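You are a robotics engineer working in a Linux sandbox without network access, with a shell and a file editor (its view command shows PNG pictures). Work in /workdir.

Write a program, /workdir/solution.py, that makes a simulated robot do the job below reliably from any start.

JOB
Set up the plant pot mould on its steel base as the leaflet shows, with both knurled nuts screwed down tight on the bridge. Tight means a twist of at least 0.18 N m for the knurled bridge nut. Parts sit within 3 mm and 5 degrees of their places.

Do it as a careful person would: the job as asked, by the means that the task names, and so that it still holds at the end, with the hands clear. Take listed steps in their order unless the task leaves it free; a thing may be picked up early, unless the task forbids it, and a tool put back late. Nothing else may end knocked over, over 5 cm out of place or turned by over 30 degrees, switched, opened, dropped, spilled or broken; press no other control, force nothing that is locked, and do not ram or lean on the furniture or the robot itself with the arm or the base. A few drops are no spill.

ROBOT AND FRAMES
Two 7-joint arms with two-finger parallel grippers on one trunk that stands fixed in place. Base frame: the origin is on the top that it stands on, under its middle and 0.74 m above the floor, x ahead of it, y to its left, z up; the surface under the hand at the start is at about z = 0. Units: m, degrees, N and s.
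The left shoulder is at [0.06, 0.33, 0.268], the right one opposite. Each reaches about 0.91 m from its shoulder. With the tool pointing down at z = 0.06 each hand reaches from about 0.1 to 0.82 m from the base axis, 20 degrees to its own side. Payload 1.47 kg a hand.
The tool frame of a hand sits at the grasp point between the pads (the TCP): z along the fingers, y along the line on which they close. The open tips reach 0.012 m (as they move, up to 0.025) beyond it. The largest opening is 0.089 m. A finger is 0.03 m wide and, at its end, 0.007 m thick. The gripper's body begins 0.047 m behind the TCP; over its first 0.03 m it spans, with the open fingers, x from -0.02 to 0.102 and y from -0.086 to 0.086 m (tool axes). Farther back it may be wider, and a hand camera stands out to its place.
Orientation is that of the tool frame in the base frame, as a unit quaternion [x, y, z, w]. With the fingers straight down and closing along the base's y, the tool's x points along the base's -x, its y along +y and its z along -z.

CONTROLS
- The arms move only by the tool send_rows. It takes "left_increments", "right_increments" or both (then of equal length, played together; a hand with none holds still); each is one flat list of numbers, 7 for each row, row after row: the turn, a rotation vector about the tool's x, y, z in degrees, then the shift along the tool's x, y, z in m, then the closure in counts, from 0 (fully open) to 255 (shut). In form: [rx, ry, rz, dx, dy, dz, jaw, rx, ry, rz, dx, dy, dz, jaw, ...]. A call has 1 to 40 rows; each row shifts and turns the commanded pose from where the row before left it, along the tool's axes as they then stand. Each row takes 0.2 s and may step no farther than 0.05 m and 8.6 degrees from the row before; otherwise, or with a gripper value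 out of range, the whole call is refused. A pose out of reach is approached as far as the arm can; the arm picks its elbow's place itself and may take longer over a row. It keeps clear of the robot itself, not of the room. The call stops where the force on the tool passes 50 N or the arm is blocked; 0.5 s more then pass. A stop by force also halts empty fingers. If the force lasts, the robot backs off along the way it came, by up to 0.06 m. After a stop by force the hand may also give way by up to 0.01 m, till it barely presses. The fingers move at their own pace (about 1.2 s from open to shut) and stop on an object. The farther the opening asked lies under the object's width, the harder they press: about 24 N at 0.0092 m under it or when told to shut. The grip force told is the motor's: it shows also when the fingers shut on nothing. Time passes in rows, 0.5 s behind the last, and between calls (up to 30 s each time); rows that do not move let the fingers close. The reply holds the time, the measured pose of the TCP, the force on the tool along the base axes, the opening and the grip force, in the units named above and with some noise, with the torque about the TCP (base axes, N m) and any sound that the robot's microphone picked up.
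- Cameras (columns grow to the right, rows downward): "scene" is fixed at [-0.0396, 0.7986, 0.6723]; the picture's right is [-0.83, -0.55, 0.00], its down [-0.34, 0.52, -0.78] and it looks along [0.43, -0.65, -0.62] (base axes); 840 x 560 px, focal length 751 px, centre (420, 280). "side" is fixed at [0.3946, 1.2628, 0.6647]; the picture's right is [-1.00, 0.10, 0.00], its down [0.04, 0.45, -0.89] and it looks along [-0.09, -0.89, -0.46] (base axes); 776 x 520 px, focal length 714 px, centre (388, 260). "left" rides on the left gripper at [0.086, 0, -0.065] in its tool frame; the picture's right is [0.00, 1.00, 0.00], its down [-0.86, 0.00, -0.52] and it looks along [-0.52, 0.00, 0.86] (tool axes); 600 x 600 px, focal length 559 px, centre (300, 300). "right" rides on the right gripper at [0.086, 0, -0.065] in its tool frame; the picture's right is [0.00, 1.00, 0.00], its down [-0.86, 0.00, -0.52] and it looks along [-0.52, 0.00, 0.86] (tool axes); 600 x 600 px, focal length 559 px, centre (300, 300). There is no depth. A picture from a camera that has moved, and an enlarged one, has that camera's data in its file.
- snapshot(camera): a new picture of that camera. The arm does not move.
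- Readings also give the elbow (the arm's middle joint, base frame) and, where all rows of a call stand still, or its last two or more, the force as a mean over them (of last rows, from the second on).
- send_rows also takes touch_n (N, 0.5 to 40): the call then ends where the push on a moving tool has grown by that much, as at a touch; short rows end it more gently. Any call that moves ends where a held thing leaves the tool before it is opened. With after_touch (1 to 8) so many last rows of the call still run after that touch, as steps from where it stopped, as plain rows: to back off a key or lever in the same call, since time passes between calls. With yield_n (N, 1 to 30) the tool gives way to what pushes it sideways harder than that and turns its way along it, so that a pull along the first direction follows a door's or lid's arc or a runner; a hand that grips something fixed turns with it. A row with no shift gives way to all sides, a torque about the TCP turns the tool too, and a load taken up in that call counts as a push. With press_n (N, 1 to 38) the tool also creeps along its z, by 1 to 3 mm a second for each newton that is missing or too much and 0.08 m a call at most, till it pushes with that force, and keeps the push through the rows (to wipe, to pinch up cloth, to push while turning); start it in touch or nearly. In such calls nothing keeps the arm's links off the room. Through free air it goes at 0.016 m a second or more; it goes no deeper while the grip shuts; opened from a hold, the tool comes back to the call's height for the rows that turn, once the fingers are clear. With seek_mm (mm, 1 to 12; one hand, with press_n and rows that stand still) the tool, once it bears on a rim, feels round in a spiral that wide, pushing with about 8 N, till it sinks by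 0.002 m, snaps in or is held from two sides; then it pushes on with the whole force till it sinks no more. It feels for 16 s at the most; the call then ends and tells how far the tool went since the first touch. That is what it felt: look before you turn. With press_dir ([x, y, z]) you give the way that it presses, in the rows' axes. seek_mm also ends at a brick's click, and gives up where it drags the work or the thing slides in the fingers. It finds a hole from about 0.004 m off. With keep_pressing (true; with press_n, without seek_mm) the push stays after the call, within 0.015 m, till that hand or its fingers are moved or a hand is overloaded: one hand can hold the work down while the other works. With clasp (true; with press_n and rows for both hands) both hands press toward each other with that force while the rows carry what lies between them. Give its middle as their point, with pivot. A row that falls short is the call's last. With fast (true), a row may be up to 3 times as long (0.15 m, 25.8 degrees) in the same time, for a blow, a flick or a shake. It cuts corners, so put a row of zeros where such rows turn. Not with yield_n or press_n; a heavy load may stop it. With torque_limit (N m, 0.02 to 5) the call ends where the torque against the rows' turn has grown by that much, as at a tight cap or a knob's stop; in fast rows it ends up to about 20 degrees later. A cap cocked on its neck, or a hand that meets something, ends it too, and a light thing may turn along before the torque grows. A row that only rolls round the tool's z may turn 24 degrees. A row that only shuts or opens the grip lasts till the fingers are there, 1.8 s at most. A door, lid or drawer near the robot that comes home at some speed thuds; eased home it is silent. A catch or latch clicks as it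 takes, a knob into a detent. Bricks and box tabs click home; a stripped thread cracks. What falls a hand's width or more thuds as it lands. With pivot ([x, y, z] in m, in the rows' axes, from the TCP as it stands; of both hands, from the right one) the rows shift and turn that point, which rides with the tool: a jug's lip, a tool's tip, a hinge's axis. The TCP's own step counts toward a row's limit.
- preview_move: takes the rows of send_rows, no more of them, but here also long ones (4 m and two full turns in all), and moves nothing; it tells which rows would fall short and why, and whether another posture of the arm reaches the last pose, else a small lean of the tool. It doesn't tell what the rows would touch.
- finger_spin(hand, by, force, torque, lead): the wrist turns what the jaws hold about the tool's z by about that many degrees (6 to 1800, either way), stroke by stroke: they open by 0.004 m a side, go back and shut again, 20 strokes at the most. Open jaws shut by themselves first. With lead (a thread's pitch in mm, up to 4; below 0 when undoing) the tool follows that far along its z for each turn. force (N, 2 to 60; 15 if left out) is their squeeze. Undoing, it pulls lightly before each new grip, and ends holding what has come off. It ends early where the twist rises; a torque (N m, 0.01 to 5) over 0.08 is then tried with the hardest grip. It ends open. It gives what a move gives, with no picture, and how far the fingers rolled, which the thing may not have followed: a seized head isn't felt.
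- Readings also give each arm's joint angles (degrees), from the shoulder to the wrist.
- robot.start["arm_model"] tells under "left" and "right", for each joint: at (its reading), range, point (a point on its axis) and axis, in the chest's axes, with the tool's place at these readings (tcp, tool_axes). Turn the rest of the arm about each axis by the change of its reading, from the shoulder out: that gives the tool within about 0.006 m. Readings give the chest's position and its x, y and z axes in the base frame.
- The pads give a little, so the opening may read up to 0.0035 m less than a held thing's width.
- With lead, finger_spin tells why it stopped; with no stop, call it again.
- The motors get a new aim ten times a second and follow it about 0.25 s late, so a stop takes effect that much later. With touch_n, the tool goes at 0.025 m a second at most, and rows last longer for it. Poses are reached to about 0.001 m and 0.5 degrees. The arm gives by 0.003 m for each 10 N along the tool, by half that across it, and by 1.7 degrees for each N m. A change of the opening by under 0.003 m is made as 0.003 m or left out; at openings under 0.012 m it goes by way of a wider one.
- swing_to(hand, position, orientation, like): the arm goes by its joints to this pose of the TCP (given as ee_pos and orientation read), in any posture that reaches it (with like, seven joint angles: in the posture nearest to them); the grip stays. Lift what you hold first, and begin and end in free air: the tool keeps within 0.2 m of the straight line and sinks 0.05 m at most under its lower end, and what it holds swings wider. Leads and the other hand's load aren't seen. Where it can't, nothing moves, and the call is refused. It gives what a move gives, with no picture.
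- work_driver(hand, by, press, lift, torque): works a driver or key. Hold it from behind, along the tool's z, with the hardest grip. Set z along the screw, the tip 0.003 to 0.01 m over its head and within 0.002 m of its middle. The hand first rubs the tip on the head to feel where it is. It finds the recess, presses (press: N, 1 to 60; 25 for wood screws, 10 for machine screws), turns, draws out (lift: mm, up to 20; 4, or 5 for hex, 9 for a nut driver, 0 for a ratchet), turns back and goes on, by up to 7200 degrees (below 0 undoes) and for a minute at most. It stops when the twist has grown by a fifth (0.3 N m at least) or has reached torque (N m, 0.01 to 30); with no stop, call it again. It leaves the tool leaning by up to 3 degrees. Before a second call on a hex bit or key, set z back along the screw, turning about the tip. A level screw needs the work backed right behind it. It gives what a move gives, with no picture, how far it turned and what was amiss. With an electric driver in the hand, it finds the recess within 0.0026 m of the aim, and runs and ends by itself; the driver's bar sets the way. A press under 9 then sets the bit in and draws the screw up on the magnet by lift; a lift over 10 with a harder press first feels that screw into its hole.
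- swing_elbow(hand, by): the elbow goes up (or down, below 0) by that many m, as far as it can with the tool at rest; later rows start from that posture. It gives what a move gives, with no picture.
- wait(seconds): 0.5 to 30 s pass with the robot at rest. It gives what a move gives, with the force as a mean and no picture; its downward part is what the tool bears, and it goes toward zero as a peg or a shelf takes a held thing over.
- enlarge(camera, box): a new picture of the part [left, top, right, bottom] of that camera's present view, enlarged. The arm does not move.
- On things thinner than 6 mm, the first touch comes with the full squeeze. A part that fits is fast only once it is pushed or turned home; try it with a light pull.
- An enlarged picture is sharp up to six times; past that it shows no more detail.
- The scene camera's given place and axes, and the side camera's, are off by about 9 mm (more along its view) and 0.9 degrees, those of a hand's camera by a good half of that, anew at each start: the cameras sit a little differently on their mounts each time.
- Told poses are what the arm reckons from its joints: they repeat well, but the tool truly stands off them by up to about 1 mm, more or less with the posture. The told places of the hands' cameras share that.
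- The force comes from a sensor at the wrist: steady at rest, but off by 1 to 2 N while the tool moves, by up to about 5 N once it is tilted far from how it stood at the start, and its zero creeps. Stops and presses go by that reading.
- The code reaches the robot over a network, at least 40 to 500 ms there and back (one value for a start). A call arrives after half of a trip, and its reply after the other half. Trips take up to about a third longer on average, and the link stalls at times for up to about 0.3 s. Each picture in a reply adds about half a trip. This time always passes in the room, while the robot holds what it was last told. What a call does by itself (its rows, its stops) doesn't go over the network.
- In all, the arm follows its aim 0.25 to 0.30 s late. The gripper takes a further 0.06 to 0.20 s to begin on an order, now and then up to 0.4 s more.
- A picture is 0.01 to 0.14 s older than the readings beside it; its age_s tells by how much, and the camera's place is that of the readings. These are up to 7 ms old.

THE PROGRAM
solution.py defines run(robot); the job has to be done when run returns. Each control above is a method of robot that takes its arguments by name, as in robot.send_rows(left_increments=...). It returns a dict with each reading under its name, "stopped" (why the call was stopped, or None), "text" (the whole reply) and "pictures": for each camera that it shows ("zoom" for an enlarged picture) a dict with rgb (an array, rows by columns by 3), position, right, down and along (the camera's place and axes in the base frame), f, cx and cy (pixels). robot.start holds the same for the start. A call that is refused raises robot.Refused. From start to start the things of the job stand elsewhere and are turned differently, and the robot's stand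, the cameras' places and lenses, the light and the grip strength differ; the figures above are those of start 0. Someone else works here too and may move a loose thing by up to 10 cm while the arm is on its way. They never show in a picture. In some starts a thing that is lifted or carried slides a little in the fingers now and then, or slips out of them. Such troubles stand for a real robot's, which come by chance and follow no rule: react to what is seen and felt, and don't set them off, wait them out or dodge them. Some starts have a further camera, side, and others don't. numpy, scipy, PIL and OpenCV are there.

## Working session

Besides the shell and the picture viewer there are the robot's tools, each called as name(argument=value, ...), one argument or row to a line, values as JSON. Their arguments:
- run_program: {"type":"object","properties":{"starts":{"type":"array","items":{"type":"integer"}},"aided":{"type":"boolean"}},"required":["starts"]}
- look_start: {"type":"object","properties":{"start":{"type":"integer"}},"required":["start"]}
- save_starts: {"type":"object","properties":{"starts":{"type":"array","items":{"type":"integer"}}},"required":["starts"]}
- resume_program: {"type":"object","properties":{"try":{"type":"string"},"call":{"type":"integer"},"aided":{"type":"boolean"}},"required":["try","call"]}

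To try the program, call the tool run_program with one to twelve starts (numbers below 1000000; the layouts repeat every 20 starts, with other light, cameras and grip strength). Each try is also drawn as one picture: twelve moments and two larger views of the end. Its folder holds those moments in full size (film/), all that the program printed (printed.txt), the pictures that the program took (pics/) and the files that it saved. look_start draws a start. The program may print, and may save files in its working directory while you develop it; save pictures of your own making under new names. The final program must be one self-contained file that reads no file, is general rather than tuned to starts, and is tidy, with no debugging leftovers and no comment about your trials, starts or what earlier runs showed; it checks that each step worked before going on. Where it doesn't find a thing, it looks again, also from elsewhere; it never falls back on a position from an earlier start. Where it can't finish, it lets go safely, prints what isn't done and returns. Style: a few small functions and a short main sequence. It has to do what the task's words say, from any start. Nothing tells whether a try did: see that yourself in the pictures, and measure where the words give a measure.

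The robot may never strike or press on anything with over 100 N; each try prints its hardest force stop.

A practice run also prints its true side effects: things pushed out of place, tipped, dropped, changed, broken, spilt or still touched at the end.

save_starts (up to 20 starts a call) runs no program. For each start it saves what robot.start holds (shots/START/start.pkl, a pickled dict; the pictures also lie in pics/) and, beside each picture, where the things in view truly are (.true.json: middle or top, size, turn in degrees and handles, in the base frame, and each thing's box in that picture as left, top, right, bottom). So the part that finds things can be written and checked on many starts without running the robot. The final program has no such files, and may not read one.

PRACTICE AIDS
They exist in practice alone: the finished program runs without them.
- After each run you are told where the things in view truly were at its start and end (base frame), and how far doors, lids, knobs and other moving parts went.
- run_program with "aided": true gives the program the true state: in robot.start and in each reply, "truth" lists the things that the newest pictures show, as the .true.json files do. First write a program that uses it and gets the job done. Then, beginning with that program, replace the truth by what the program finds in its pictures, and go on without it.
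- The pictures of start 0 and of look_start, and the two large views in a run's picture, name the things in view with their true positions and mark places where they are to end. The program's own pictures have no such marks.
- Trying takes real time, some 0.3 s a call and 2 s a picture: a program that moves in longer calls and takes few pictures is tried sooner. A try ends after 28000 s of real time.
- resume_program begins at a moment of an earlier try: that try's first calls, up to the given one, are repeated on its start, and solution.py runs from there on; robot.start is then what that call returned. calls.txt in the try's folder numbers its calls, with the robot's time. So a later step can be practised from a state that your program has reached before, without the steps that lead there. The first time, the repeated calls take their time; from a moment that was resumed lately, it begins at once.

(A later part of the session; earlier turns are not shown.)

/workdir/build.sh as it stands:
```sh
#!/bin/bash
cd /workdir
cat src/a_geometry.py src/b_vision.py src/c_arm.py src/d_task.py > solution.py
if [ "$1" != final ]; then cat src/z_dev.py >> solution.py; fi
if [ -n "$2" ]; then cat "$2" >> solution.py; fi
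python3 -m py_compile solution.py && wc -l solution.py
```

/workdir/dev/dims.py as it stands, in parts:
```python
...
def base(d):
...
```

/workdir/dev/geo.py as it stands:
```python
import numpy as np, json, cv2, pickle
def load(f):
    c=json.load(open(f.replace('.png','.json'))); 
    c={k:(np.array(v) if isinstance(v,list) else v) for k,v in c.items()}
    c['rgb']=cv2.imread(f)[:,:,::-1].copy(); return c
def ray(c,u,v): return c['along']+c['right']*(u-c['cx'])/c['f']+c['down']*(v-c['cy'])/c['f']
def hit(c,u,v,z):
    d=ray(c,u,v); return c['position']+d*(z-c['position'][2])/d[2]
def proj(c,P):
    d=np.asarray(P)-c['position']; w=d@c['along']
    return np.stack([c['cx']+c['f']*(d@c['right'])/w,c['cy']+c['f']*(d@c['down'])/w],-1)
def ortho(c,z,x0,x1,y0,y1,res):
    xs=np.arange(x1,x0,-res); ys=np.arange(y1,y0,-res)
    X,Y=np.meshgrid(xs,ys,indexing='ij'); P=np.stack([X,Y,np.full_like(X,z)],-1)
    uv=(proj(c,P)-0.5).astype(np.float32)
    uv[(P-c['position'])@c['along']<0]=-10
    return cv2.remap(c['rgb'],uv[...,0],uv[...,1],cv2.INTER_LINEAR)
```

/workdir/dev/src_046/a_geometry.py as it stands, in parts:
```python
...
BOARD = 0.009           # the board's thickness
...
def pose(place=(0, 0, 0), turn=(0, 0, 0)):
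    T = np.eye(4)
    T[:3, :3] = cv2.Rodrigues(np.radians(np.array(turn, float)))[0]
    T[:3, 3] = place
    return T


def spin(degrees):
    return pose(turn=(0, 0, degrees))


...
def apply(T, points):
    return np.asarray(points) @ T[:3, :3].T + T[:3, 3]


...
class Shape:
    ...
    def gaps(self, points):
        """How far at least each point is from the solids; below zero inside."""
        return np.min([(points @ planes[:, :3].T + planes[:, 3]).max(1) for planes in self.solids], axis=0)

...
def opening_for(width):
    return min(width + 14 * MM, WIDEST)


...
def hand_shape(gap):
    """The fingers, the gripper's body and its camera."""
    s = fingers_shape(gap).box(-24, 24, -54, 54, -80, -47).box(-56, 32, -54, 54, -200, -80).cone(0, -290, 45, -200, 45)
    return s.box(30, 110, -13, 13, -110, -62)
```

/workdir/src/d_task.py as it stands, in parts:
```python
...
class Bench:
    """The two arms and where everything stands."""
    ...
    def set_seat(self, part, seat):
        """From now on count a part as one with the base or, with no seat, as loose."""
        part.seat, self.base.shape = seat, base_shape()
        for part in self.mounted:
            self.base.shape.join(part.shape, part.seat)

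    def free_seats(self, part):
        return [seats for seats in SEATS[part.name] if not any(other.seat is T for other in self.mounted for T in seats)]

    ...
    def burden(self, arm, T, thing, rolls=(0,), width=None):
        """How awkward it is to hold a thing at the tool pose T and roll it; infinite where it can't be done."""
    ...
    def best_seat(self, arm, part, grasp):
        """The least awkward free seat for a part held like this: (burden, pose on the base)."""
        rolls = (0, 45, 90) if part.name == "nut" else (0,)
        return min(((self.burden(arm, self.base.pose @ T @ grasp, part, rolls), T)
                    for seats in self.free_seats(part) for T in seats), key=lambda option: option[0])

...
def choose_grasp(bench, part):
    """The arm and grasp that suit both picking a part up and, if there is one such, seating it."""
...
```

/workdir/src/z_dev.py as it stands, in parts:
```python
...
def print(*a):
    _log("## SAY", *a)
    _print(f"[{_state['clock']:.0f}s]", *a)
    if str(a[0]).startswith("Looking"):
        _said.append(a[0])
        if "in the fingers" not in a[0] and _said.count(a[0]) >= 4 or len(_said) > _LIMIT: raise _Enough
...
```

```bash
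cd /workdir; ./build.sh dev; cat dev/off.py; cat > dev/t41.py <<'EOF'
from off import *
import off
st=pickle.load(open('/workdir/shots/0/start.pkl','rb'))
class R: start=st
b=Bench(R); b.board.pose=pose((0.339,0.116,BOARD)); b.base.pose=pose((0.249,0.145,BOARD))@spin(76)
for p,T in zip(b.loose,[pose((0.28,0.305,BOARD))@spin(20),pose((0.3,-0.058,BOARD))@spin(74),pose((0.435,0.425,BOARD))@spin(-14),pose((0.47,-0.154,BOARD)),pose((0.43,0.116,0.019))@spin(90),pose((0.373,-0.056,BOARD)),pose((0.397,-0.213,BOARD))]): p.pose=T
def gap(T,thing):
    hand=hand_shape(opening_for(thing.width))
    return b.base.shape.gaps(apply(inv(b.base.pose)@T,hand.corners)).min()*1000
print('base',[(round(gap(b.base.pose@g,b.base),1),[round(b.burden(a,b.base.pose@g,b.base),1) for a in b.arms]) for g in b.base.grasps])
for part in list(b.parts):
    seats=b.free_seats(part)
    for g in part.grasps[:2]:
        print(part.name,[round(gap(b.base.pose@T@g,part),1) for s in seats for T in s][:12],[round(b.best_seat(a,part,g)[0],1) for a in b.arms])
    t0=time.time(); arm,g=choose_grasp(b,part); print('  ->',arm.side,round(time.time()-t0,1))
    b.set_seat(part,seats[0][0])
print(b.loose,len(b.mounted))
EOF
cd dev; python3 t41.py
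```

```text
1450 solution.py
"""offline helpers"""
import sys,json,glob,time,pickle,numpy as np,cv2
sys.path.insert(0,'/workdir/dev')
from geo import load
for f in ('a_geometry','b_vision','c_arm','d_task'): exec(open(f'/workdir/src/{f}.py').read())
np.set_printoptions(precision=2,suppress=True,linewidth=200)
K=np.array([1000,1000,1000,1,1,1])
CAM=pose((0.0863,0,-0.0637),(0,-31.15,0))@spin(90)
class FakeArm:
    def __init__(s): s.mount=pose(CAM[:3,3]@CAM[:3,:3]); s.gap=0.0888
def view_of(f,arm=None,gap=0.0888):
    if f.endswith('.pkl'):
        d=pickle.load(open(f,'rb')); p=dict(d['picture'],rgb=cv2.imdecode(d['png'],1)[:,:,::-1].copy())
        if arm is None: arm=FakeArm(); arm.mount=d['mount']
        arm.pose,arm.gap,arm.side=d['tool'],d['gap'],d['side']
    else:
        p=load(f); arm=arm or FakeArm(); arm.gap=gap
        T=pose(p['position']); T[:3,:3]=Rotation.from_matrix(np.c_[p['right'],p['down'],p['along']]).as_matrix()
        arm.pose=T@inv(CAM)
    v=View(p,arm); v.rgb=p['rgb']; return v
def truth(start):
    out={}
    for f in glob.glob(f'/workdir/shots/{start%20}/pics/*.true.json'):
        for t in json.load(open(f))['things']: out[(t['name'],tuple(t['centre']))]=t
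    return list(out.values())
def draw(v,shape,T,k=1,im=None,others=(),crop=None,gamma=0.7):
    im=cv2.resize((255*(v.rgb[:,:,::-1]/255.)**gamma).astype(np.uint8),None,fx=k,fy=k,interpolation=cv2.INTER_CUBIC) if im is None else im
    P,off,w,_=v.matches(shape,T,MM,others); uv=(v.pixels(P)+0.5)*k-0.5
    for u,wi in zip(uv,w): cv2.circle(im,tuple((u*16).round().astype(int)),20,(0,255,0) if wi>0.2 else (0,0,255),-1,cv2.LINE_AA,4)
    if crop:
        u=((uv.min(0)+uv.max(0))/2).astype(int); h=crop//2
        im=np.pad(im,((h,h),(h,h),(0,0)))[u[1]:u[1]+crop,u[0]:u[0]+crop].copy()
    return im
def sheet(tiles,cols):
    tiles=list(tiles)
    while len(tiles)%cols: tiles.append(tiles[0]*0)
    cv2.imwrite('/workdir/dev/a.png',np.vstack([np.hstack(tiles[i:i+cols]) for i in range(0,len(tiles),cols)]))
def origin(t):
    T=pose((*t['centre'][:2],t['foot_top_z'][0]))@spin(t['yaw'])
    return T@pose((0,-0.018,0)) if 'half' in t['name'] else T
def show(T):
    u=upright(T); return f"{(T[:3,3]*1000).round(1)} yaw {turn_of(u)[2]:.1f} tilt {turn_of(T@inv(u))[:2].round(2)}"
base [(np.float64(1.4), [np.float64(0.6), np.float64(0.9)]), (np.float64(1.4), [np.float64(0.7), np.float64(0.2)]), (np.float64(1.4), [np.float64(2.6), np.float64(0.2)]), (np.float64(1.4), [np.float64(0.9), np.float64(1.3)])]
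half [np.float64(14.1), np.float64(14.1)] [np.float64(1.7), np.float64(1.3)]
half [np.float64(14.1), np.float64(14.1)] [np.float64(1.5), np.float64(1.3)]
  -> left 0.1
half [np.float64(5.2)] [np.float64(4.1), np.float64(2.7)]
half [np.float64(5.2)] [np.float64(2.7), np.float64(2.6)]
  -> right 0.1
collar [np.float64(8.4), np.float64(8.4)] [np.float64(1.8), np.float64(1.4)]
collar [np.float64(8.4), np.float64(8.4)] [np.float64(1.8), np.float64(1.4)]
  -> left 0.1
core [np.float64(4.3), np.float64(4.3), np.float64(4.3), np.float64(4.3), np.float64(4.3), np.float64(4.3), np.float64(4.3), np.float64(4.3), np.float64(4.3), np.float64(4.3), np.float64(4.3), np.float64(4.3)] [np.float64(3.2), np.float64(2.8)]
core [np.float64(4.3), np.float64(4.3), np.float64(4.3), np.float64(4.3), np.float64(4.3), np.float64(4.3), np.float64(4.3), np.float64(4.3), np.float64(4.3), np.float64(4.3), np.float64(4.3), np.float64(4.3)] [np.float64(3.2), np.float64(2.8)]
  -> right 0.3
bridge [np.float64(12.4), np.float64(12.4)] [np.float64(1.0), np.float64(0.5)]
bridge [np.float64(12.4), np.float64(12.4)] [np.float64(1.0), np.float64(0.5)]
  -> left 0.1
nut [np.float64(9.6), np.float64(3.5), np.float64(3.5), np.float64(5.3), np.float64(3.5), np.float64(3.5), np.float64(9.6), np.float64(3.5), np.float64(3.5), np.float64(5.3), np.float64(3.5), np.float64(3.5)] [np.float64(3.1), np.float64(2.8)]
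nut [np.float64(3.5), np.float64(3.5), np.float64(5.3), np.float64(3.5), np.float64(3.5), np.float64(9.6), np.float64(3.5), np.float64(3.5), np.float64(5.3), np.float64(3.5), np.float64(3.5), np.float64(9.6)] [np.float64(3.1), np.float64(2.8)]
  -> right 1.6
nut [np.float64(9.6), np.float64(3.5), np.float64(3.5), np.float64(5.3), np.float64(3.5), np.float64(3.5), np.float64(9.6), np.float64(3.5), np.float64(3.5), np.float64(5.3), np.float64(3.5), np.float64(3.5)] [np.float64(3.1), np.float64(2.8)]
nut [np.float64(3.5), np.float64(3.5), np.float64(5.3), np.float64(3.5), np.float64(3.5), np.float64(9.6), np.float64(3.5), np.float64(3.5), np.float64(5.3), np.float64(3.5), np.float64(3.5), np.float64(9.6)] [np.float64(3.1), np.float64(2.8)]
  -> right 0.5
[] 7
```

run_program(
  starts=[39,40,46,48,49,54,55,58,65,71],
)

```text
start 39: the program ran to its end; ended at 1003 s after 289 calls; force stops 0; side effects: none; picture: runs/049_start39/film.png
truly, at the start (base frame, m): steel mould base middle [0.263, 0.12, 0.063], turned -171.0 degrees; silicone mould half middle [0.279, 0.306, 0.037], turned -70.0 degrees; silicone mould half middle [0.279, -0.074, 0.037], turned 75.0 degrees; clamping collar middle [0.378, 0.442, 0.017], turned -113.0 degrees; pot core middle [0.389, -0.232, 0.05], turned -169.0 degrees; core bridge middle [0.429, 0.116, 0.025], turned -90.0 degrees; knurled bridge nut middle [0.453, -0.031, 0.016], turned 125.0 degrees; knurled bridge nut middle [0.479, -0.16, 0.016], turned -22.0 degrees; pot mould leaflet middle [0.63, 0.102, 0.133], turned -91.0 degrees; pot mould work board middle [0.339, 0.116, 0.01], turned -90.0 degrees
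truly, at the end (base frame, m): steel mould base middle [0.263, 0.12, 0.063], turned -171.0 degrees; silicone mould half middle [0.266, 0.102, 0.047], turned -170.0 degrees; silicone mould half middle [0.259, 0.138, 0.047], turned 10.0 degrees; clamping collar middle [0.263, 0.12, 0.061], turned -170.0 degrees; pot core middle [0.263, 0.12, 0.072], turned -129.0 degrees; core bridge middle [0.263, 0.12, 0.103], turned 9.0 degrees; knurled bridge nut middle [0.337, 0.132, 0.116], turned 128.0 degrees; knurled bridge nut middle [0.189, 0.108, 0.116], turned -4.0 degrees
[1003s] The mould is set up.

start 40: the program ran to its end; ended at 831 s after 313 calls; force stops 0; side effects: none; picture: runs/049_start40/film.png
truly, at the start (base frame, m): steel mould base middle [0.275, 0.098, 0.063], turned 58.0 degrees; silicone mould half middle [0.279, 0.306, 0.037], turned -70.0 degrees; silicone mould half middle [0.279, -0.074, 0.037], turned 75.0 degrees; clamping collar middle [0.428, 0.457, 0.017], turned -61.0 degrees; pot core middle [0.311, -0.212, 0.05], turned 171.0 degrees; core bridge middle [0.429, 0.116, 0.025], turned -90.0 degrees; knurled bridge nut middle [0.435, -0.072, 0.016], turned -55.0 degrees; knurled bridge nut middle [0.406, -0.202, 0.016], turned -175.0 degrees; pot mould work board middle [0.339, 0.116, 0.01], turned -90.0 degrees; pot mould leaflet middle [0.624, 0.116, 0.133], turned -90.0 degrees
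truly, at the end (base frame, m): steel mould base middle [0.275, 0.098, 0.063], turned 58.0 degrees; silicone mould half middle [0.29, 0.089, 0.047], turned -122.0 degrees; silicone mould half middle [0.26, 0.108, 0.047], turned 58.0 degrees; clamping collar middle [0.276, 0.098, 0.061], turned -122.0 degrees; pot core middle [0.275, 0.098, 0.072], turned -161.0 degrees; core bridge middle [0.275, 0.098, 0.103], turned -122.0 degrees; knurled bridge nut middle [0.236, 0.034, 0.116], turned -127.0 degrees; knurled bridge nut middle [0.315, 0.162, 0.116], turned 114.0 degrees
[208s] Looking again: the half isn't where it was.
[831s] The mould is set up.

start 46: the program ran to its end; ended at 89 s after 48 calls; force stops 0; side effects: none; picture: runs/049_start46/film.png
truly, at the start (base frame, m): steel mould base middle [0.211, 0.139, 0.063], turned -137.0 degrees; silicone mould half middle [0.279, 0.306, 0.037], turned -70.0 degrees; silicone mould half middle [0.279, -0.074, 0.037], turned 75.0 degrees; clamping collar middle [0.37, 0.422, 0.017], turned -15.0 degrees; pot core middle [0.505, -0.149, 0.05], turned 15.0 degrees; core bridge middle [0.429, 0.116, 0.025], turned -90.0 degrees; knurled bridge nut middle [0.49, -0.039, 0.016], turned -164.0 degrees; knurled bridge nut middle [0.426, -0.185, 0.016], turned -91.0 degrees; pot mould work board middle [0.339, 0.116, 0.01], turned -90.0 degrees; pot mould leaflet middle [0.638, 0.154, 0.133], turned -90.0 degrees
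truly, at the end (base frame, m): steel mould base middle [0.211, 0.139, 0.063], turned -137.0 degrees; silicone mould half middle [0.279, 0.306, 0.037], turned -70.0 degrees; silicone mould half middle [0.279, -0.074, 0.037], turned 75.0 degrees; clamping collar middle [0.37, 0.422, 0.017], turned -15.0 degrees; pot core middle [0.505, -0.149, 0.05], turned 15.0 degrees; core bridge middle [0.429, 0.116, 0.025], turned -90.0 degrees; knurled bridge nut middle [0.49, -0.039, 0.016], turned -164.0 degrees; knurled bridge nut middle [0.426, -0.185, 0.016], turned -91.0 degrees; pot mould work board middle [0.339, 0.116, 0.01], turned -90.0 degrees; pot mould leaflet middle [0.638, 0.154, 0.133], turned -90.0 degrees
[24s] Looking again: the half isn't where it was.
[45s] Looking again: the half isn't where it was.
[67s] Looking again: the half isn't where it was.
[88s] Looking again: the half isn't where it was.
dev: gave up

start 48: the program ran to its end; ended at 859 s after 339 calls; force stops 0; side effects: none; picture: runs/049_start48/film.png
truly, at the start (base frame, m): steel mould base middle [0.198, 0.185, 0.061], turned 5.0 degrees; silicone mould half middle [0.279, 0.306, 0.037], turned -70.0 degrees; silicone mould half middle [0.279, -0.074, 0.037], turned 75.0 degrees; clamping collar middle [0.412, 0.473, 0.017], turned -115.0 degrees; pot core middle [0.377, -0.116, 0.05], turned -19.0 degrees; core bridge middle [0.429, 0.116, 0.025], turned -90.0 degrees; knurled bridge nut middle [0.372, -0.037, 0.016], turned -7.0 degrees; knurled bridge nut middle [0.314, -0.205, 0.016], turned -164.0 degrees; pot mould leaflet middle [0.631, 0.111, 0.133], turned -88.0 degrees; pot mould work board middle [0.339, 0.116, 0.01], turned -90.0 degrees
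truly, at the end (base frame, m): steel mould base middle [0.197, 0.112, 0.061], turned 19.0 degrees; silicone mould half middle [0.192, 0.129, 0.046], turned 19.0 degrees; silicone mould half middle [0.204, 0.095, 0.046], turned -161.0 degrees; clamping collar middle [0.197, 0.112, 0.06], turned -161.0 degrees; pot core middle [0.197, 0.113, 0.07], turned 30.0 degrees; core bridge middle [0.197, 0.113, 0.102], turned -161.0 degrees; knurled bridge nut middle [0.267, 0.136, 0.117], turned 46.0 degrees; knurled bridge nut middle [0.125, 0.088, 0.113], turned -108.0 degrees; pot mould leaflet middle [0.631, 0.111, 0.133], turned -88.0 degrees; pot mould work board middle [0.339, 0.116, 0.01], turned -90.0 degrees
[225s] Looking again: the half isn't where it was.
[859s] The mould is set up.

start 49: the program ran to its end; ended at 1054 s after 380 calls; force stops 0; side effects: none; picture: runs/049_start49/film.png
truly, at the start (base frame, m): steel mould base middle [0.18, 0.165, 0.061], turned 4.0 degrees; silicone mould half middle [0.279, 0.306, 0.037], turned -70.0 degrees; silicone mould half middle [0.279, -0.074, 0.037], turned 75.0 degrees; clamping collar middle [0.428, 0.405, 0.017], turned -173.0 degrees; pot core middle [0.375, -0.246, 0.05], turned -124.0 degrees; core bridge middle [0.429, 0.116, 0.025], turned -90.0 degrees; knurled bridge nut middle [0.35, 0.04, 0.016], turned 70.0 degrees; knurled bridge nut middle [0.466, -0.185, 0.016], turned -135.0 degrees; pot mould work board middle [0.339, 0.116, 0.01], turned -90.0 degrees; pot mould leaflet middle [0.634, 0.126, 0.133], turned -89.0 degrees
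truly, at the end (base frame, m): steel mould base middle [0.18, 0.101, 0.061], turned 15.0 degrees; silicone mould half middle [0.186, 0.084, 0.045], turned -165.0 degrees; silicone mould half middle [0.176, 0.119, 0.045], turned 15.0 degrees; clamping collar middle [0.18, 0.101, 0.059], turned 16.0 degrees; pot core middle [0.18, 0.101, 0.07], turned -49.0 degrees; core bridge middle [0.18, 0.101, 0.102], turned -165.0 degrees; knurled bridge nut middle [0.107, 0.082, 0.113], turned 96.0 degrees; knurled bridge nut middle [0.251, 0.121, 0.117], turned -81.0 degrees; pot mould leaflet middle [0.634, 0.126, 0.133], turned -89.0 degrees; pot mould work board middle [0.339, 0.116, 0.01], turned -90.0 degrees
insert failed half (0, 0)
[390s] Looking again: the collar isn't in the fingers.
[1054s] The mould is set up.

start 54: the program ran to its end; ended at 1191 s after 449 calls; force stops 0; side effects: none; picture: runs/049_start54/film.png
truly, at the start (base frame, m): steel mould base middle [0.199, 0.165, 0.061], turned -19.0 degrees; silicone mould half middle [0.279, 0.306, 0.037], turned -70.0 degrees; silicone mould half middle [0.279, -0.074, 0.037], turned 75.0 degrees; clamping collar middle [0.453, 0.364, 0.017], turned -88.0 degrees; pot core middle [0.368, -0.24, 0.05], turned -103.0 degrees; core bridge middle [0.429, 0.116, 0.025], turned -90.0 degrees; knurled bridge nut middle [0.486, 0.057, 0.016], turned 172.0 degrees; knurled bridge nut middle [0.49, -0.125, 0.016], turned 127.0 degrees; pot mould work board middle [0.339, 0.116, 0.01], turned -90.0 degrees; pot mould leaflet middle [0.63, 0.106, 0.133], turned -91.0 degrees
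truly, at the end (base frame, m): steel mould base middle [0.198, 0.107, 0.061], turned -18.0 degrees; silicone mould half middle [0.193, 0.09, 0.046], turned 162.0 degrees; silicone mould half middle [0.204, 0.124, 0.046], turned -18.0 degrees; clamping collar middle [0.198, 0.106, 0.06], turned 162.0 degrees; pot core middle [0.198, 0.107, 0.07], turned -97.0 degrees; core bridge middle [0.197, 0.107, 0.102], turned -18.0 degrees; knurled bridge nut middle [0.126, 0.13, 0.113], turned -8.0 degrees; knurled bridge nut middle [0.268, 0.084, 0.116], turned 46.0 degrees
[387s] Looking again: the core isn't in the fingers.
[492s] Looking again: the core isn't in the fingers.
[1104s] Looking again: the nut doesn't come tight.
[1191s] The mould is set up.

start 55: the program ran to its end; ended at 894 s after 333 calls; force stops 0; side effects: none; picture: runs/049_start55/film.png
truly, at the start (base frame, m): steel mould base middle [0.201, 0.065, 0.063], turned 84.0 degrees; silicone mould half middle [0.279, 0.256, 0.037], turned -70.0 degrees; silicone mould half middle [0.279, -0.124, 0.037], turned 75.0 degrees; clamping collar middle [0.345, 0.407, 0.017], turned 173.0 degrees; pot core middle [0.305, -0.256, 0.05], turned 76.0 degrees; core bridge middle [0.429, 0.066, 0.025], turned -90.0 degrees; knurled bridge nut middle [0.474, 0.145, 0.016], turned -152.0 degrees; knurled bridge nut middle [0.368, -0.169, 0.016], turned 18.0 degrees; pot mould work board middle [0.339, 0.066, 0.01], turned -90.0 degrees; pot mould leaflet middle [0.633, -0.006, 0.133], turned -90.0 degrees
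truly, at the end (base frame, m): steel mould base middle [0.201, 0.065, 0.063], turned 84.0 degrees; silicone mould half middle [0.219, 0.063, 0.047], turned -96.0 degrees; silicone mould half middle [0.183, 0.067, 0.047], turned 84.0 degrees; clamping collar middle [0.2, 0.065, 0.061], turned 84.0 degrees; pot core middle [0.201, 0.065, 0.072], turned 160.0 degrees; core bridge middle [0.201, 0.065, 0.103], turned -97.0 degrees; knurled bridge nut middle [0.193, -0.009, 0.116], turned 113.0 degrees; knurled bridge nut middle [0.21, 0.14, 0.116], turned -15.0 degrees
[621s] Looking again: the nut isn't in the fingers.
[894s] The mould is set up.

start 58: the program ran to its end; ended at 904 s after 317 calls; force stops 0; side effects: none; picture: runs/049_start58/film.png
truly, at the start (base frame, m): steel mould base middle [0.178, 0.242, 0.061], turned 91.0 degrees; silicone mould half middle [0.279, 0.306, 0.037], turned -70.0 degrees; silicone mould half middle [0.279, -0.074, 0.037], turned 75.0 degrees; clamping collar middle [0.449, 0.367, 0.017], turned -64.0 degrees; pot core middle [0.329, -0.185, 0.05], turned -142.0 degrees; core bridge middle [0.429, 0.116, 0.025], turned -90.0 degrees; knurled bridge nut middle [0.378, -0.027, 0.016], turned 126.0 degrees; knurled bridge nut middle [0.333, 0.026, 0.016], turned 178.0 degrees; pot mould work board middle [0.339, 0.116, 0.01], turned -90.0 degrees; pot mould leaflet middle [0.637, 0.08, 0.133], turned -90.0 degrees
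truly, at the end (base frame, m): steel mould base middle [0.175, 0.101, 0.061], turned 98.0 degrees; silicone mould half middle [0.194, 0.104, 0.047], turned -82.0 degrees; silicone mould half middle [0.158, 0.099, 0.044], turned 98.0 degrees; clamping collar middle [0.175, 0.102, 0.06], turned -82.0 degrees; pot core middle [0.174, 0.102, 0.07], turned -102.0 degrees; core bridge middle [0.172, 0.102, 0.102], turned -82.0 degrees; knurled bridge nut middle [0.161, 0.176, 0.114], turned 173.0 degrees; knurled bridge nut middle [0.181, 0.027, 0.115], turned -178.0 degrees; pot mould leaflet middle [0.637, 0.08, 0.133], turned -90.0 degrees; pot mould work board middle [0.339, 0.116, 0.01], turned -90.0 degrees
[904s] The mould is set up.

start 65: the program ran to its end; ended at 968 s after 333 calls; force stops 0; side effects: none; picture: runs/049_start65/film.png
truly, at the start (base frame, m): steel mould base middle [0.217, 0.148, 0.063], turned 80.0 degrees; silicone mould half middle [0.279, 0.306, 0.037], turned -70.0 degrees; silicone mould half middle [0.279, -0.074, 0.037], turned 75.0 degrees; clamping collar middle [0.409, 0.421, 0.017], turned -80.0 degrees; pot core middle [0.343, -0.223, 0.05], turned 28.0 degrees; core bridge middle [0.429, 0.116, 0.025], turned -90.0 degrees; knurled bridge nut middle [0.345, -0.019, 0.016], turned 61.0 degrees; knurled bridge nut middle [0.46, -0.113, 0.016], turned 38.0 degrees; pot mould work board middle [0.339, 0.116, 0.01], turned -90.0 degrees; pot mould leaflet middle [0.626, 0.094, 0.133], turned -90.0 degrees
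truly, at the end (base frame, m): steel mould base middle [0.217, 0.143, 0.063], turned 80.0 degrees; silicone mould half middle [0.235, 0.14, 0.047], turned -100.0 degrees; silicone mould half middle [0.199, 0.146, 0.047], turned 80.0 degrees; clamping collar middle [0.217, 0.143, 0.061], turned 80.0 degrees; pot core middle [0.217, 0.143, 0.072], turned 76.0 degrees; core bridge middle [0.217, 0.143, 0.103], turned -100.0 degrees; knurled bridge nut middle [0.204, 0.069, 0.116], turned 87.0 degrees; knurled bridge nut middle [0.23, 0.217, 0.116], turned 101.0 degrees; pot mould leaflet middle [0.626, 0.094, 0.133], turned -90.0 degrees; pot mould work board middle [0.339, 0.116, 0.01], turned -90.0 degrees
insert failed nut (0, 0)
[967s] The mould is set up.

start 71: the program ran to its end; ended at 911 s after 320 calls; force stops 0; side effects: none; picture: runs/049_start71/film.png
truly, at the start (base frame, m): steel mould base middle [0.218, 0.166, 0.063], turned 36.0 degrees; silicone mould half middle [0.28, 0.331, 0.037], turned -70.0 degrees; silicone mould half middle [0.282, -0.049, 0.037], turned 75.0 degrees; clamping collar middle [0.357, 0.446, 0.017], turned -90.0 degrees; pot core middle [0.33, -0.138, 0.05], turned -135.0 degrees; core bridge middle [0.431, 0.142, 0.025], turned -90.0 degrees; knurled bridge nut middle [0.448, -0.031, 0.016], turned -90.0 degrees; knurled bridge nut middle [0.507, -0.145, 0.016], turned 41.0 degrees; pot mould work board middle [0.341, 0.141, 0.01], turned -90.0 degrees; pot mould leaflet middle [0.627, 0.149, 0.133], turned -90.0 degrees
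truly, at the end (base frame, m): steel mould base middle [0.219, 0.159, 0.063], turned 36.0 degrees; silicone mould half middle [0.229, 0.145, 0.047], turned -144.0 degrees; silicone mould half middle [0.208, 0.174, 0.047], turned 36.0 degrees; clamping collar middle [0.219, 0.159, 0.061], turned -144.0 degrees; pot core middle [0.219, 0.159, 0.072], turned -98.0 degrees; core bridge middle [0.219, 0.159, 0.103], turned 36.0 degrees; knurled bridge nut middle [0.28, 0.203, 0.116], turned -49.0 degrees; knurled bridge nut middle [0.158, 0.116, 0.116], turned 173.0 degrees; pot mould leaflet middle [0.627, 0.149, 0.133], turned -90.0 degrees; pot mould work board middle [0.341, 0.141, 0.01], turned -90.0 degrees
[911s] The mould is set up.
```

```bash
cd /workdir/runs/049_start46; grep -v "  fit v" log.txt | cut -c1-220 | head -70; ls
```

```text
[0s 0r]   left at [365.2 141.1 330.9] yaw 0.0 tilt [ 0. -0.] F [0. 0. 0.] gap 88.8 J [61, -26, -23, 123, -10, 82, -138] 
[0s 0r]   right at [ 352.2 -173.3  339.9] yaw 0.0 tilt [-0.11 -0.23] F [0. 0. 0.] gap 88.8 J [46, -30, -14, 125, -7, 84, -144] 
[4s 2r]   right at [ 429.6 -330.   329.8] yaw -179.8 tilt [0.23 0.  ] F [-0.1  0.2  0.1] gap 88.8 J [0, -21, 0, 121, 0, 80, 0] 
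[7s 4r]   left at [469.9 420.5 329.5] yaw -179.8 tilt [-0.11 -0.  ] F [ 0.3 -0.3  0.1] gap 88.8 J [-11, -12, -1, 112, 0, 79, -12] 
[9s 5r]   left at [469.9 420.2 329.9] yaw 180.0 tilt [-0.11  0.  ] F [ 0.3 -0.2  0.2] gap 88.8 J [-11, -12, -1, 112, 0, 79, -12] 
[9s 5r] view 1 left tool [469.9 420.2 329.9] yaw 180.0 tilt [-0.11  0.  ] gap 88.8 rss 109
[9s 6r]    settle v1 half q 0.70 [268.  310.8   7.2] yaw -70.3 tilt [ 0.07 -0.18] by [-0.7 -3.  -1.8  0.2  0.  -0.3]
[9s 6r]    settle v1 half q 0.28 [301.2 322.7   7.3] yaw 109.4 tilt [ 0.08 -0.27] by [ 1.6  0.6 -1.7 -0.3 -0.   9.4]
[9s 6r]    settle v1 half q 0.17 [271.2 316.2   8.8] yaw -160.0 tilt [-0.    0.07] by [-0.2  0.1 -0.2 -0.  -0.1 -0. ]
[9s 6r]    settle v1 half q 0.11 [281.9 311.4   9. ] yaw -60.0 tilt [-0.05 -0.  ] by [-0.2  0.  -0.  -0.  -0.   0. ]
[9s 6r]    settle v1 half q 0.28 [295.  321.8  15.8] yaw -71.4 tilt [ 0.27 -0.17] by [0.8 8.  6.8 0.2 0.2 8.6]
[9s 7r]    settle v1 half q 0.23 [293.7 316.4   8.5] yaw 14.7 tilt [ 0.2  -0.04] by [-3.   1.4 -0.5  0.2 -0.1 -5.3]
[9s 7r] #  find half [268.  310.8   7.2] yaw -70.3 tilt [ 0.07 -0.18]
[14s 9r]   left at [308.5 307.  299.6] yaw -65.3 tilt [ 0.1  -0.06] F [ 0.1 -0.1  0. ] gap 88.8 J [5, -46, 0, 143, 0, 83, 120] 
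[16s 10r]   left at [308.6 307.  299.7] yaw -65.3 tilt [0.16 0.03] F [ 0.3  0.  -0.1] gap 72.0 J [5, -46, 0, 143, 0, 84, 120] 
[16s 10r]   left at [308.7 307.  299.7] yaw -65.3 tilt [0.16 0.03] F [ 0.3 -0.1 -0.2] gap 72.0 J [5, -46, 0, 143, 0, 84, 120] 
[18s 10r]   left at [308.6 307.  299.7] yaw -65.3 tilt [0.16 0.03] F [ 0.3 -0.1 -0.1] gap 72.0 J [5, -46, 0, 143, 0, 84, 120] 
[18s 11r] view 2 left tool [308.6 307.  299.7] yaw -65.3 tilt [0.16 0.03] gap 72.0 rss 137
[18s 11r]    settle v2 half q 0.40 [284.2 313.    8.5] yaw 109.8 tilt [0.07 0.72] by [ 0.8 -0.5 -0.5  0.7 -0.3 -0.2]
[18s 12r]    settle v2 half q 0.26 [252.4 301.4  13.6] yaw -67.5 tilt [0.1  0.03] by [-7.1 -3.6  4.6  0.   0.1 -7.5]
[18s 12r]    settle v2 half q 0.13 [291.4 306.9   7.2] yaw 88.4 tilt [-0.12  0.09] by [-0.6  2.6 -1.8  0.1  0.1  8.4]
[18s 12r] #  find half [284.2 313.    8.5] yaw 109.8 tilt [0.07 0.72]
[23s 14r]   left at [309.  306.9 300. ] yaw 174.8 tilt [-0.22  0.12] F [ 0.  -0.1  0.1] gap 72.0 J [40, -51, -23, 142, -17, 87, 21] 
[24s 15r]   left at [309.  306.9 300.1] yaw 175.0 tilt [-0.23  0.01] F [ 0.  -0.1  0.2] gap 72.0 J [40, -51, -22, 142, -17, 87, 21] 
[24s 15r] view 3 left tool [309.  306.9 300.1] yaw 175.0 tilt [-0.23  0.01] gap 72.0 rss 139
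[24s 16r]    settle v3 half q 0.24 [302.7 321.1   9.8] yaw 109.7 tilt [ 0.04 -0.15] by [-0.4  1.7  0.8 -0.2  0.  -0.3]
[24s 16r]    settle v3 half q 0.11 [321.  315.7   6.6] yaw 85.5 tilt [-0.06  0.01] by [ 3.9 -1.2 -2.4 -0.   0.1  5.5]
[24s 16r] #  find half NOT FOUND
[24s 16r] ## SAY Looking again: the half isn't where it was.
[27s 18r]   left at [470.  420.1 330.3] yaw -179.8 tilt [-0.  0.] F [ 0.  -0.2  0.2] gap 72.0 J [-11, -12, -1, 112, 0, 79, -12] 
[28s 18r]   left at [470.1 420.3 330.1] yaw -179.8 tilt [-0.  0.] F [ 0.  -0.2  0.1] gap 88.8 J [-11, -12, -1, 112, 0, 79, -12] 
[30s 19r]   left at [470.1 420.3 330.1] yaw -179.8 tilt [-0.  0.] F [ 0.1 -0.2  0.3] gap 88.8 J [-11, -12, -1, 112, 0, 79, -12] 
[30s 20r] view 4 left tool [470.1 420.3 330.1] yaw -179.8 tilt [-0.  0.] gap 88.8 rss 160
[30s 21r]    settle v4 half q 0.67 [267.9 310.4   7.1] yaw -70.3 tilt [-0.03 -0.24] by [-0.3 -3.2 -1.9  0.2 -0.1 -0.3]
[30s 21r]    settle v4 half q 0.20 [301.4 322.3   8.6] yaw 108.2 tilt [ 0.13 -0.24] by [ 1.2  0.2 -0.4 -0.3 -0.  -1.8]
[30s 21r]    settle v4 half q 0.18 [271.2 316.2   8.9] yaw -160.0 tilt [0.01 0.06] by [-0.2  0.2 -0.1 -0.  -0.1 -0. ]
[30s 21r]    settle v4 half q 0.16 [277.4 311.9  13.5] yaw -65.0 tilt [-0.07 -0.02] by [-2.8 -3.7  4.5 -0.  -0.1 -5. ]
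[30s 21r]    settle v4 half q 0.18 [296.8 316.4   9.1] yaw 20.0 tilt [-0.02 -0.07] by [-0.1  0.2  0.1 -0.  -0.1  0. ]
[30s 21r]    settle v4 half q 0.18 [291.6 321.6  14.2] yaw -75.4 tilt [-0.1  -0.06] by [ 1.4  9.5  5.2  0.  -0.1  4.6]
[30s 21r] #  find half [267.9 310.4   7.1] yaw -70.3 tilt [-0.03 -0.24]
[35s 24r]   left at [308.9 306.2 299.6] yaw -65.4 tilt [ 0.25 -0.03] F [ 0.2 -0.1 -0.2] gap 88.8 J [5, -46, 0, 143, 0, 83, 120] 
[36s 24r]   left at [309.  306.3 299.6] yaw -65.4 tilt [ 0.25 -0.03] F [ 0.2  0.  -0.1] gap 72.0 J [5, -46, 0, 143, 0, 83, 120] 
[37s 25r]   left at [309.  306.3 299.6] yaw -65.4 tilt [ 0.25 -0.03] F [ 0.1  0.  -0.1] gap 72.0 J [5, -46, 0, 143, 0, 83, 120] 
[39s 25r]   left at [309.  306.3 299.6] yaw -65.4 tilt [ 0.25 -0.03] F [ 0.1  0.  -0.1] gap 72.0 J [5, -46, 0, 143, 0, 83, 120] 
[39s 26r] view 5 left tool [309.  306.3 299.6] yaw -65.4 tilt [ 0.25 -0.03] gap 72.0 rss 160
[39s 27r]    settle v5 half q 0.36 [284.2 313.2   8.2] yaw 109.7 tilt [0.04 0.88] by [ 1.5 -0.7 -0.8  0.8 -0.3 -0.3]
[39s 28r]    settle v5 half q 0.24 [252.4 295.1  -6.7] yaw -68.4 tilt [-0.57  0.22] by [  2.3  -9.  -15.7  -0.4  -0.4  -8.4]
[39s 28r]    settle v5 half q 0.12 [290.6 306.1   8.2] yaw 87.5 tilt [ 0.1  -0.29] by [-1.1  3.3 -0.8 -0.3 -0.1  7.5]
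[39s 28r]    settle v5 half q 0.14 [283.8 320.7   9.5] yaw 121.9 tilt [ 0.05 -0.02] by [ 2.7  4.6  0.5 -0.  -0.  -8.1]
[39s 28r] #  find half [284.2 313.2   8.2] yaw 109.7 tilt [0.04 0.88]
[44s 31r]   left at [308.7 306.6 299.5] yaw 174.6 tilt [-0.34  0.02] F [ 0.2 -0.3  0. ] gap 72.0 J [39, -51, -22, 142, -17, 87, 20] 
[45s 31r]   left at [308.7 306.6 299.4] yaw 174.7 tilt [-0.34  0.02] F [ 0.2 -0.2  0. ] gap 72.0 J [39, -51, -22, 142, -17, 87, 20] 
[45s 32r] view 6 left tool [308.7 306.6 299.4] yaw 174.7 tilt [-0.34  0.02] gap 72.0 rss 160
[45s 32r]    settle v6 half q 0.20 [303.9 321.8   9. ] yaw 110.0 tilt [-0.06  0.  ] by [ 0.2  0.1  0.   0.   0.1 -0. ]
[45s 33r]    settle v6 half q 0.07 [319.2 311.3   9. ] yaw 80.0 tilt [0.08 0.02] by [-0.3 -0.2 -0.   0.  -0.1  0. ]
[45s 33r]    settle v6 half q 0.17 [302.4 327.5   7.3] yaw 122.0 tilt [0.16 0.14] by [-2.1  4.  -1.7  0.  -0.2 -8. ]
[45s 33r] #  find half NOT FOUND
[45s 33r] ## SAY Looking again: the half isn't where it was.
[48s 35r]   left at [470.5 420.3 329.7] yaw 179.9 tilt [-0.   -0.11] F [-0.3 -0.2 -0.6] gap 72.0 J [-12, -12, -1, 113, 0, 79, -12] 
[50s 35r]   left at [470.  420.  329.6] yaw 179.9 tilt [ 0.11 -0.23] F [ 0.  -0.2  0. ] gap 88.8 J [-11, -12, -1, 113, 0, 79, -12] 
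[51s 36r]   left at [470.  420.  329.6] yaw 179.9 tilt [ 0.11 -0.23] F [ 0.1 -0.3  0.1] gap 88.8 J [-11, -12, -1, 113, 0, 79, -12] 
[51s 37r] view 7 left tool [470.  420.  329.6] yaw 179.9 tilt [ 0.11 -0.23] gap 88.8 rss 160
[51s 38r]    settle v7 half q 0.71 [268.3 310.8   7.3] yaw -70.3 tilt [-0.01 -0.2 ] by [-0.7 -2.6 -1.7  0.2 -0.1 -0.3]
[51s 39r]    settle v7 half q 0.23 [301.4 322.6   7.4] yaw 109.0 tilt [ 0.06 -0.18] by [ 1.7  0.4 -1.6 -0.2 -0.   9. ]
[51s 39r]    settle v7 half q 0.18 [271.3 316.1   8.7] yaw -160.0 tilt [-0.02  0.12] by [-0.3  0.  -0.3 -0.  -0.1  0. ]
[51s 40r]    settle v7 half q 0.09 [281.9 311.2   9. ] yaw -60.0 tilt [-0.05 -0.02] by [-0.3  0.   0.  -0.  -0.1  0. ]
[51s 40r]    settle v7 half q 0.17 [285.4 318.4   5. ] yaw -75.8 tilt [-0.18 -0.09] by [ 3.1  2.9 -4.   0.  -0.2  4.2]
[51s 40r]    settle v7 half q 0.22 [295.2 316.8   9.9] yaw 14.7 tilt [ 0.23 -0.  ] by [-1.5  1.3  0.9  0.2 -0.1 -5.3]
[51s 40r] #  find half [268.3 310.8   7.3] yaw -70.3 tilt [-0.01 -0.2 ]
[56s 43r]   left at [309.  306.9 299.5] yaw -65.3 tilt [ 0.25 -0.03] F [ 0.2 -0.5 -0.3] gap 88.8 J [5, -46, 0, 143, 0, 83, 120] 
calls.txt
film
film.png
fits.pkl
log.txt
pics
printed.txt
solution.py
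v001.jpg
v001.pkl
v002.jpg
v002.pkl
v003.jpg
v003.pkl
v004.jpg
v004.pkl
v005.jpg
v005.pkl
v006.jpg
v006.pkl
v007.jpg
v007.pkl
v008.jpg
v008.pkl
v009.jpg
v009.pkl
v010.jpg
v010.pkl
v011.jpg
v011.pkl
v012.jpg
v012.pkl
```

```bash
cd /workdir/runs; for s in 39 40 48 49 54 55 58 65 71; do echo "== $s"; grep "## SAY\|## in\|## mount" 049_start$s/log.txt | cut -c1-150; grep rss 049_start$s/log.txt | tail -1 | awk '{print $NF}'; done
```

```text
== 39
[58s 38r] ## mount left [-3.43  4.05 -3.99  0.39  0.17  0.11]
[118s 87r] ## mount right [-0.83  0.14  3.56  0.53 -0.08 -0.05]
[231s 262r] ## in half True (0, 0) [-0.3  0.1 -0.5 -0.3 -0.  -0.2]
[286s 304r] ## in half True (0, 0) [0.6 0.  2.3 0.  0.1 0.4]
[343s 342r] ## in collar True (0, 0) [ 0.1  0.3 -0.   0.1  0.   0.4]
[403s 386r] ## in core True (0, 0) [ 0.5  0.1 -0.9  0.1  0.2  0.1]
[478s 470r] ## in bridge True (0, 0) [-1.1 -0.1  2.   0.1  0.3 -2.4]
[540s 542r] ## in nut True (0, 0) [ 0.1 -0.   5.8  0.2  0.  -0.1]
[779s 835r] ## in nut True (0, 0) [ 0.7 -0.1  6.8  0.1  0.1  0. ]
[1003s 1150r] ## SAY The mould is set up.
252
== 40
[47s 33r] ## mount left [-1.34  1.77  2.46  0.33 -0.01 -0.  ]
[95s 75r] ## mount right [ 1.03 -0.78 -5.5   0.16  0.02  0.01]
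[188s 237r] ## in half True (0, 0) [-0.1  1.2  2.   0.1 -0.1 -0.1]
[208s 251r] ## SAY Looking again: the half isn't where it was.
[297s 324r] ## in half True (0, 0) [ 0.3  0.2  1.7 -0.3  0.1  0.1]
[347s 359r] ## in collar True (0, 0) [-0.3 -0.8  0.6 -0.  -0.1  0.2]
[394s 398r] ## in core True (0, 0) [ 0.3  0.5 -0.9  0.1 -0.  -0.2]
[437s 436r] ## in bridge True (0, 0) [-0.6 -0.7  0.4 -0.   0.2 -0. ]
[485s 482r] ## in nut True (0, 0) [ 0.9 -0.7  5.3 -0.3 -0.1 -0.2]
[678s 731r] ## in nut True (0, 0) [ 0.5 -0.1  6.6  0.3 -0.2 -0.1]
[831s 947r] ## SAY The mould is set up.
254
== 48
[48s 40r] ## mount left [ 2.98 -2.37  0.65 -0.02  0.29  0.18]
[97s 73r] ## mount right [-0.6   0.19  1.27 -0.09 -0.   -0.  ]
[225s 306r] ## SAY Looking again: the half isn't where it was.
[300s 373r] ## in half True (0, 0) [ 0.3  0.2 -1.7  0.1  0.   0.1]
[345s 412r] ## in half True (0, 0) [-0.  -0.2 -1.5  0.3  0.1  0.2]
[395s 450r] ## in collar True (0, 0) [-0.3 -0.5 -1.1 -0.  -0.  -0.1]
[442s 496r] ## in core True (0, 0) [ 0.   0.1 -1.5 -0.1 -0.1  0.1]
[484s 547r] ## in bridge True (0, 0) [-0.2  0.2 -0.4  0.2 -0.4 -0.1]
[530s 607r] ## in nut True (0, 0) [ 0.7  0.1  5.3  0.1 -0.3  0.5]
[711s 840r] ## in nut True (0, 0) [ 0.5 -1.   5.6 -0.3  0.2  0.2]
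[859s 1040r] ## SAY The mould is set up.
252
== 49
[53s 41r] ## mount left [-1.81  1.07 -7.59 -0.08 -0.65 -0.39]
[108s 84r] ## mount right [ 0.33 -0.87 -5.59  0.08  0.25  0.15]
[275s 345r] ## in half False (0, 0) [ 0.3  3.3  9.8  0.1  0.1 -0.2]
[294s 365r] ## in half True (0, 0) [-0.5 -0.4 -1.4 -0.1  0.   0.2]
[352s 416r] ## in half True (0, 0) [ 0.2  0.6 -2.1 -0.   0.   0. ]
[390s 440r] ## SAY Looking again: the collar isn't in the fingers.
[544s 601r] ## in collar True (0, 0) [ 0.2 -0.4 -0.1  0.1 -0.3 -0. ]
[600s 671r] ## in core True (0, 0) [-0.1  0.5 -1.3  0.1 -0.1 -0. ]
[648s 733r] ## in bridge True (0, 0) [-1.1 -0.8 -1.1  0.3 -0.2  0.7]
[699s 801r] ## in nut True (0, 0) [-0.2 -0.2  4.5  0.3 -0.2  0.4]
[906s 1097r] ## in nut True (0, 0) [ 0.2 -0.8  5.   0.   0.1  0.2]
[1054s 1304r] ## SAY The mould is set up.
307
== 54
[47s 36r] ## mount left [-0.89 -1.7  10.59  0.15  0.14  0.09]
[96s 71r] ## mount right [-2.91 -1.39  4.79 -0.24  0.23  0.14]
[252s 323r] ## in half True (0, 0) [ 0.5  0.4 -1.4 -0.1 -0.4  0.3]
[304s 365r] ## in half True (0, 0) [-0.6  0.6 -1.3  0.1  0.   0. ]
[353s 402r] ## in collar True (0, 0) [ 0.  -0.6 -1.4  0.2  0.   0.1]
[387s 424r] ## SAY Looking again: the core isn't in the fingers.
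[492s 527r] ## SAY Looking again: the core isn't in the fingers.
[610s 660r] ## in core True (0, 0) [ 0.2 -0.2 -1.4 -0.2  0.1  0.3]
[656s 717r] ## in bridge True (0, 0) [ 1.1 -0.1 -0.8  0.   0.3  0.2]
[706s 778r] ## in nut True (0, 0) [ 0.4 -0.4  5.2  0.4 -0.1 -0.2]
[903s 1048r] ## in nut True (0, 0) [-0.2  0.8  5.3  0.1  0.2 -0.1]
[1104s 1328r] ## SAY Looking again: the nut doesn't come tight.
[1191s 1433r] ## SAY The mould is set up.
322
== 55
[47s 36r] ## mount left [ 1.   -1.38 -4.45  0.29  0.13  0.08]
[96s 71r] ## mount right [ 1.42 -2.33  3.52 -0.51 -0.02 -0.01]
[186s 262r] ## in half True (0, 0) [-0.2  0.6  0.3  0.4  0.  -0.2]
[234s 303r] ## in half True (0, 0) [ 0.7 -0.2 -0.8 -0.1 -0.3 -0.1]
[299s 361r] ## in collar True (0, 0) [-1.3  1.   0.1 -0.1 -0.3  0.2]
[348s 400r] ## in core True (0, 0) [ 0.6 -0.2 -0.2  0.   0.3  0.1]
[390s 436r] ## in bridge True (0, 0) [ 0.6 -0.9  0.9  0.2 -0.3 -0.2]
[439s 485r] ## in nut True (0, 0) [ 0.3  0.2  6.7  0.2  0.1 -0.2]
[621s 709r] ## SAY Looking again: the nut isn't in the fingers.
[733s 843r] ## in nut True (0, 0) [-0.3  0.   6.1  0.1  0.  -0.2]
[894s 1057r] ## SAY The mould is set up.
312
== 58
[50s 39r] ## mount left [ 2.83  2.58  1.42 -0.04 -0.24 -0.14]
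[101s 81r] ## mount right [1.93 0.96 6.36 0.04 0.   0.  ]
[265s 322r] ## in half True (0, 0) [-0.2  0.  -1.5  0.  -0.1 -0.1]
[312s 361r] ## in half True (0, 0) [ 0.5 -0.1 -1.7  0.  -0.1  0.1]
[362s 399r] ## in collar True (0, 0) [ 0.5 -0.2 -0.5 -0.2 -0.  -0.2]
[415s 443r] ## in core True (0, 0) [ 0.   0.6 -1.6  0.2 -0.1 -0. ]
[459s 486r] ## in bridge True (0, 0) [-0.3  0.3 -0.9 -0.   0.2  0.1]
[507s 546r] ## in nut True (0, 0) [ 1.2  0.7  4.8  0.  -0.2  0.2]
[691s 806r] ## in nut True (0, 0) [ 0.2 -0.1  4.5 -0.1 -0.  -0.2]
[904s 1098r] ## SAY The mould is set up.
252
== 65
[52s 39r] ## mount left [ 3.6   4.43  4.28  0.04 -0.17 -0.1 ]
[103s 75r] ## mount right [-4.19 -0.7   1.71  0.52 -0.02 -0.01]
[267s 316r] ## in half True (0, 0) [ 0.1  0.5 -0.6  0.1 -0.   0.2]
[322s 359r] ## in half True (0, 0) [-0.1 -0.1 -0.4 -0.3  0.4  0. ]
[377s 400r] ## in collar True (0, 0) [ 0.8 -0.2 -0.3  0.1  0.1 -0.3]
[432s 446r] ## in core True (0, 0) [ 0.7 -0.  -0.7 -0.1  0.2  0.2]
[477s 492r] ## in bridge True (0, 0) [ 1.   0.1  0.1  0.3 -0.1  0.2]
[527s 554r] ## in nut True (0, 0) [ 0.5  0.9  6.  -0.   0.   0.2]
[729s 819r] ## in nut False (0, 0) [-0.2 -0.   8.3 -0.4  0.1  0.1]
[750s 854r] ## in nut True (0, 0) [-0.1 -0.3  6.1 -0.2 -0.   0.1]
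[967s 1148r] ## SAY The mould is set up.
252
== 71
[54s 39r] ## mount left [ 3.47 -0.33 -4.15 -0.08 -0.33 -0.2 ]
[111s 82r] ## mount right [ 1.8  -2.03 -1.98  0.55 -0.03 -0.02]
[278s 331r] ## in half True (0, 0) [ 0.   0.1 -0.5 -0.2  0.1 -0.1]
[337s 379r] ## in half True (0, 0) [ 0.2  0.3 -0.3 -0.2  0.1  0.3]
[391s 418r] ## in collar True (0, 0) [ 0.3 -0.4 -0.4 -0.1 -0.1  0.1]
[449s 469r] ## in core True (0, 0) [ 0.8  0.6 -0.9 -0.1 -0.2  0.1]
[504s 524r] ## in bridge True (0, 0) [-0.3  0.4  0.2  0.1  0.2 -0.4]
[564s 596r] ## in nut True (0, 0) [-0.1  0.7  6.5  0.2  0.1 -0.1]
[760s 832r] ## in nut True (0, 0) [-0.7 -0.7  7.1 -0.2  0.  -0.2]
[911s 1038r] ## SAY The mould is set up.
254
```

```bash
cd /workdir/runs/049_start46; python3 -c "
import cv2,numpy as np,pickle
ims=[cv2.imdecode(pickle.load(open(f'v00{i}.pkl','rb'))['png'],1) for i in (1,2,3)]
m=[cv2.imread(f'v00{i}.jpg') for i in (1,2,3)]
cv2.imwrite('/workdir/dev/a.png',np.vstack([np.hstack(ims),np.hstack(m)]))"
```

```text
(no output)
```

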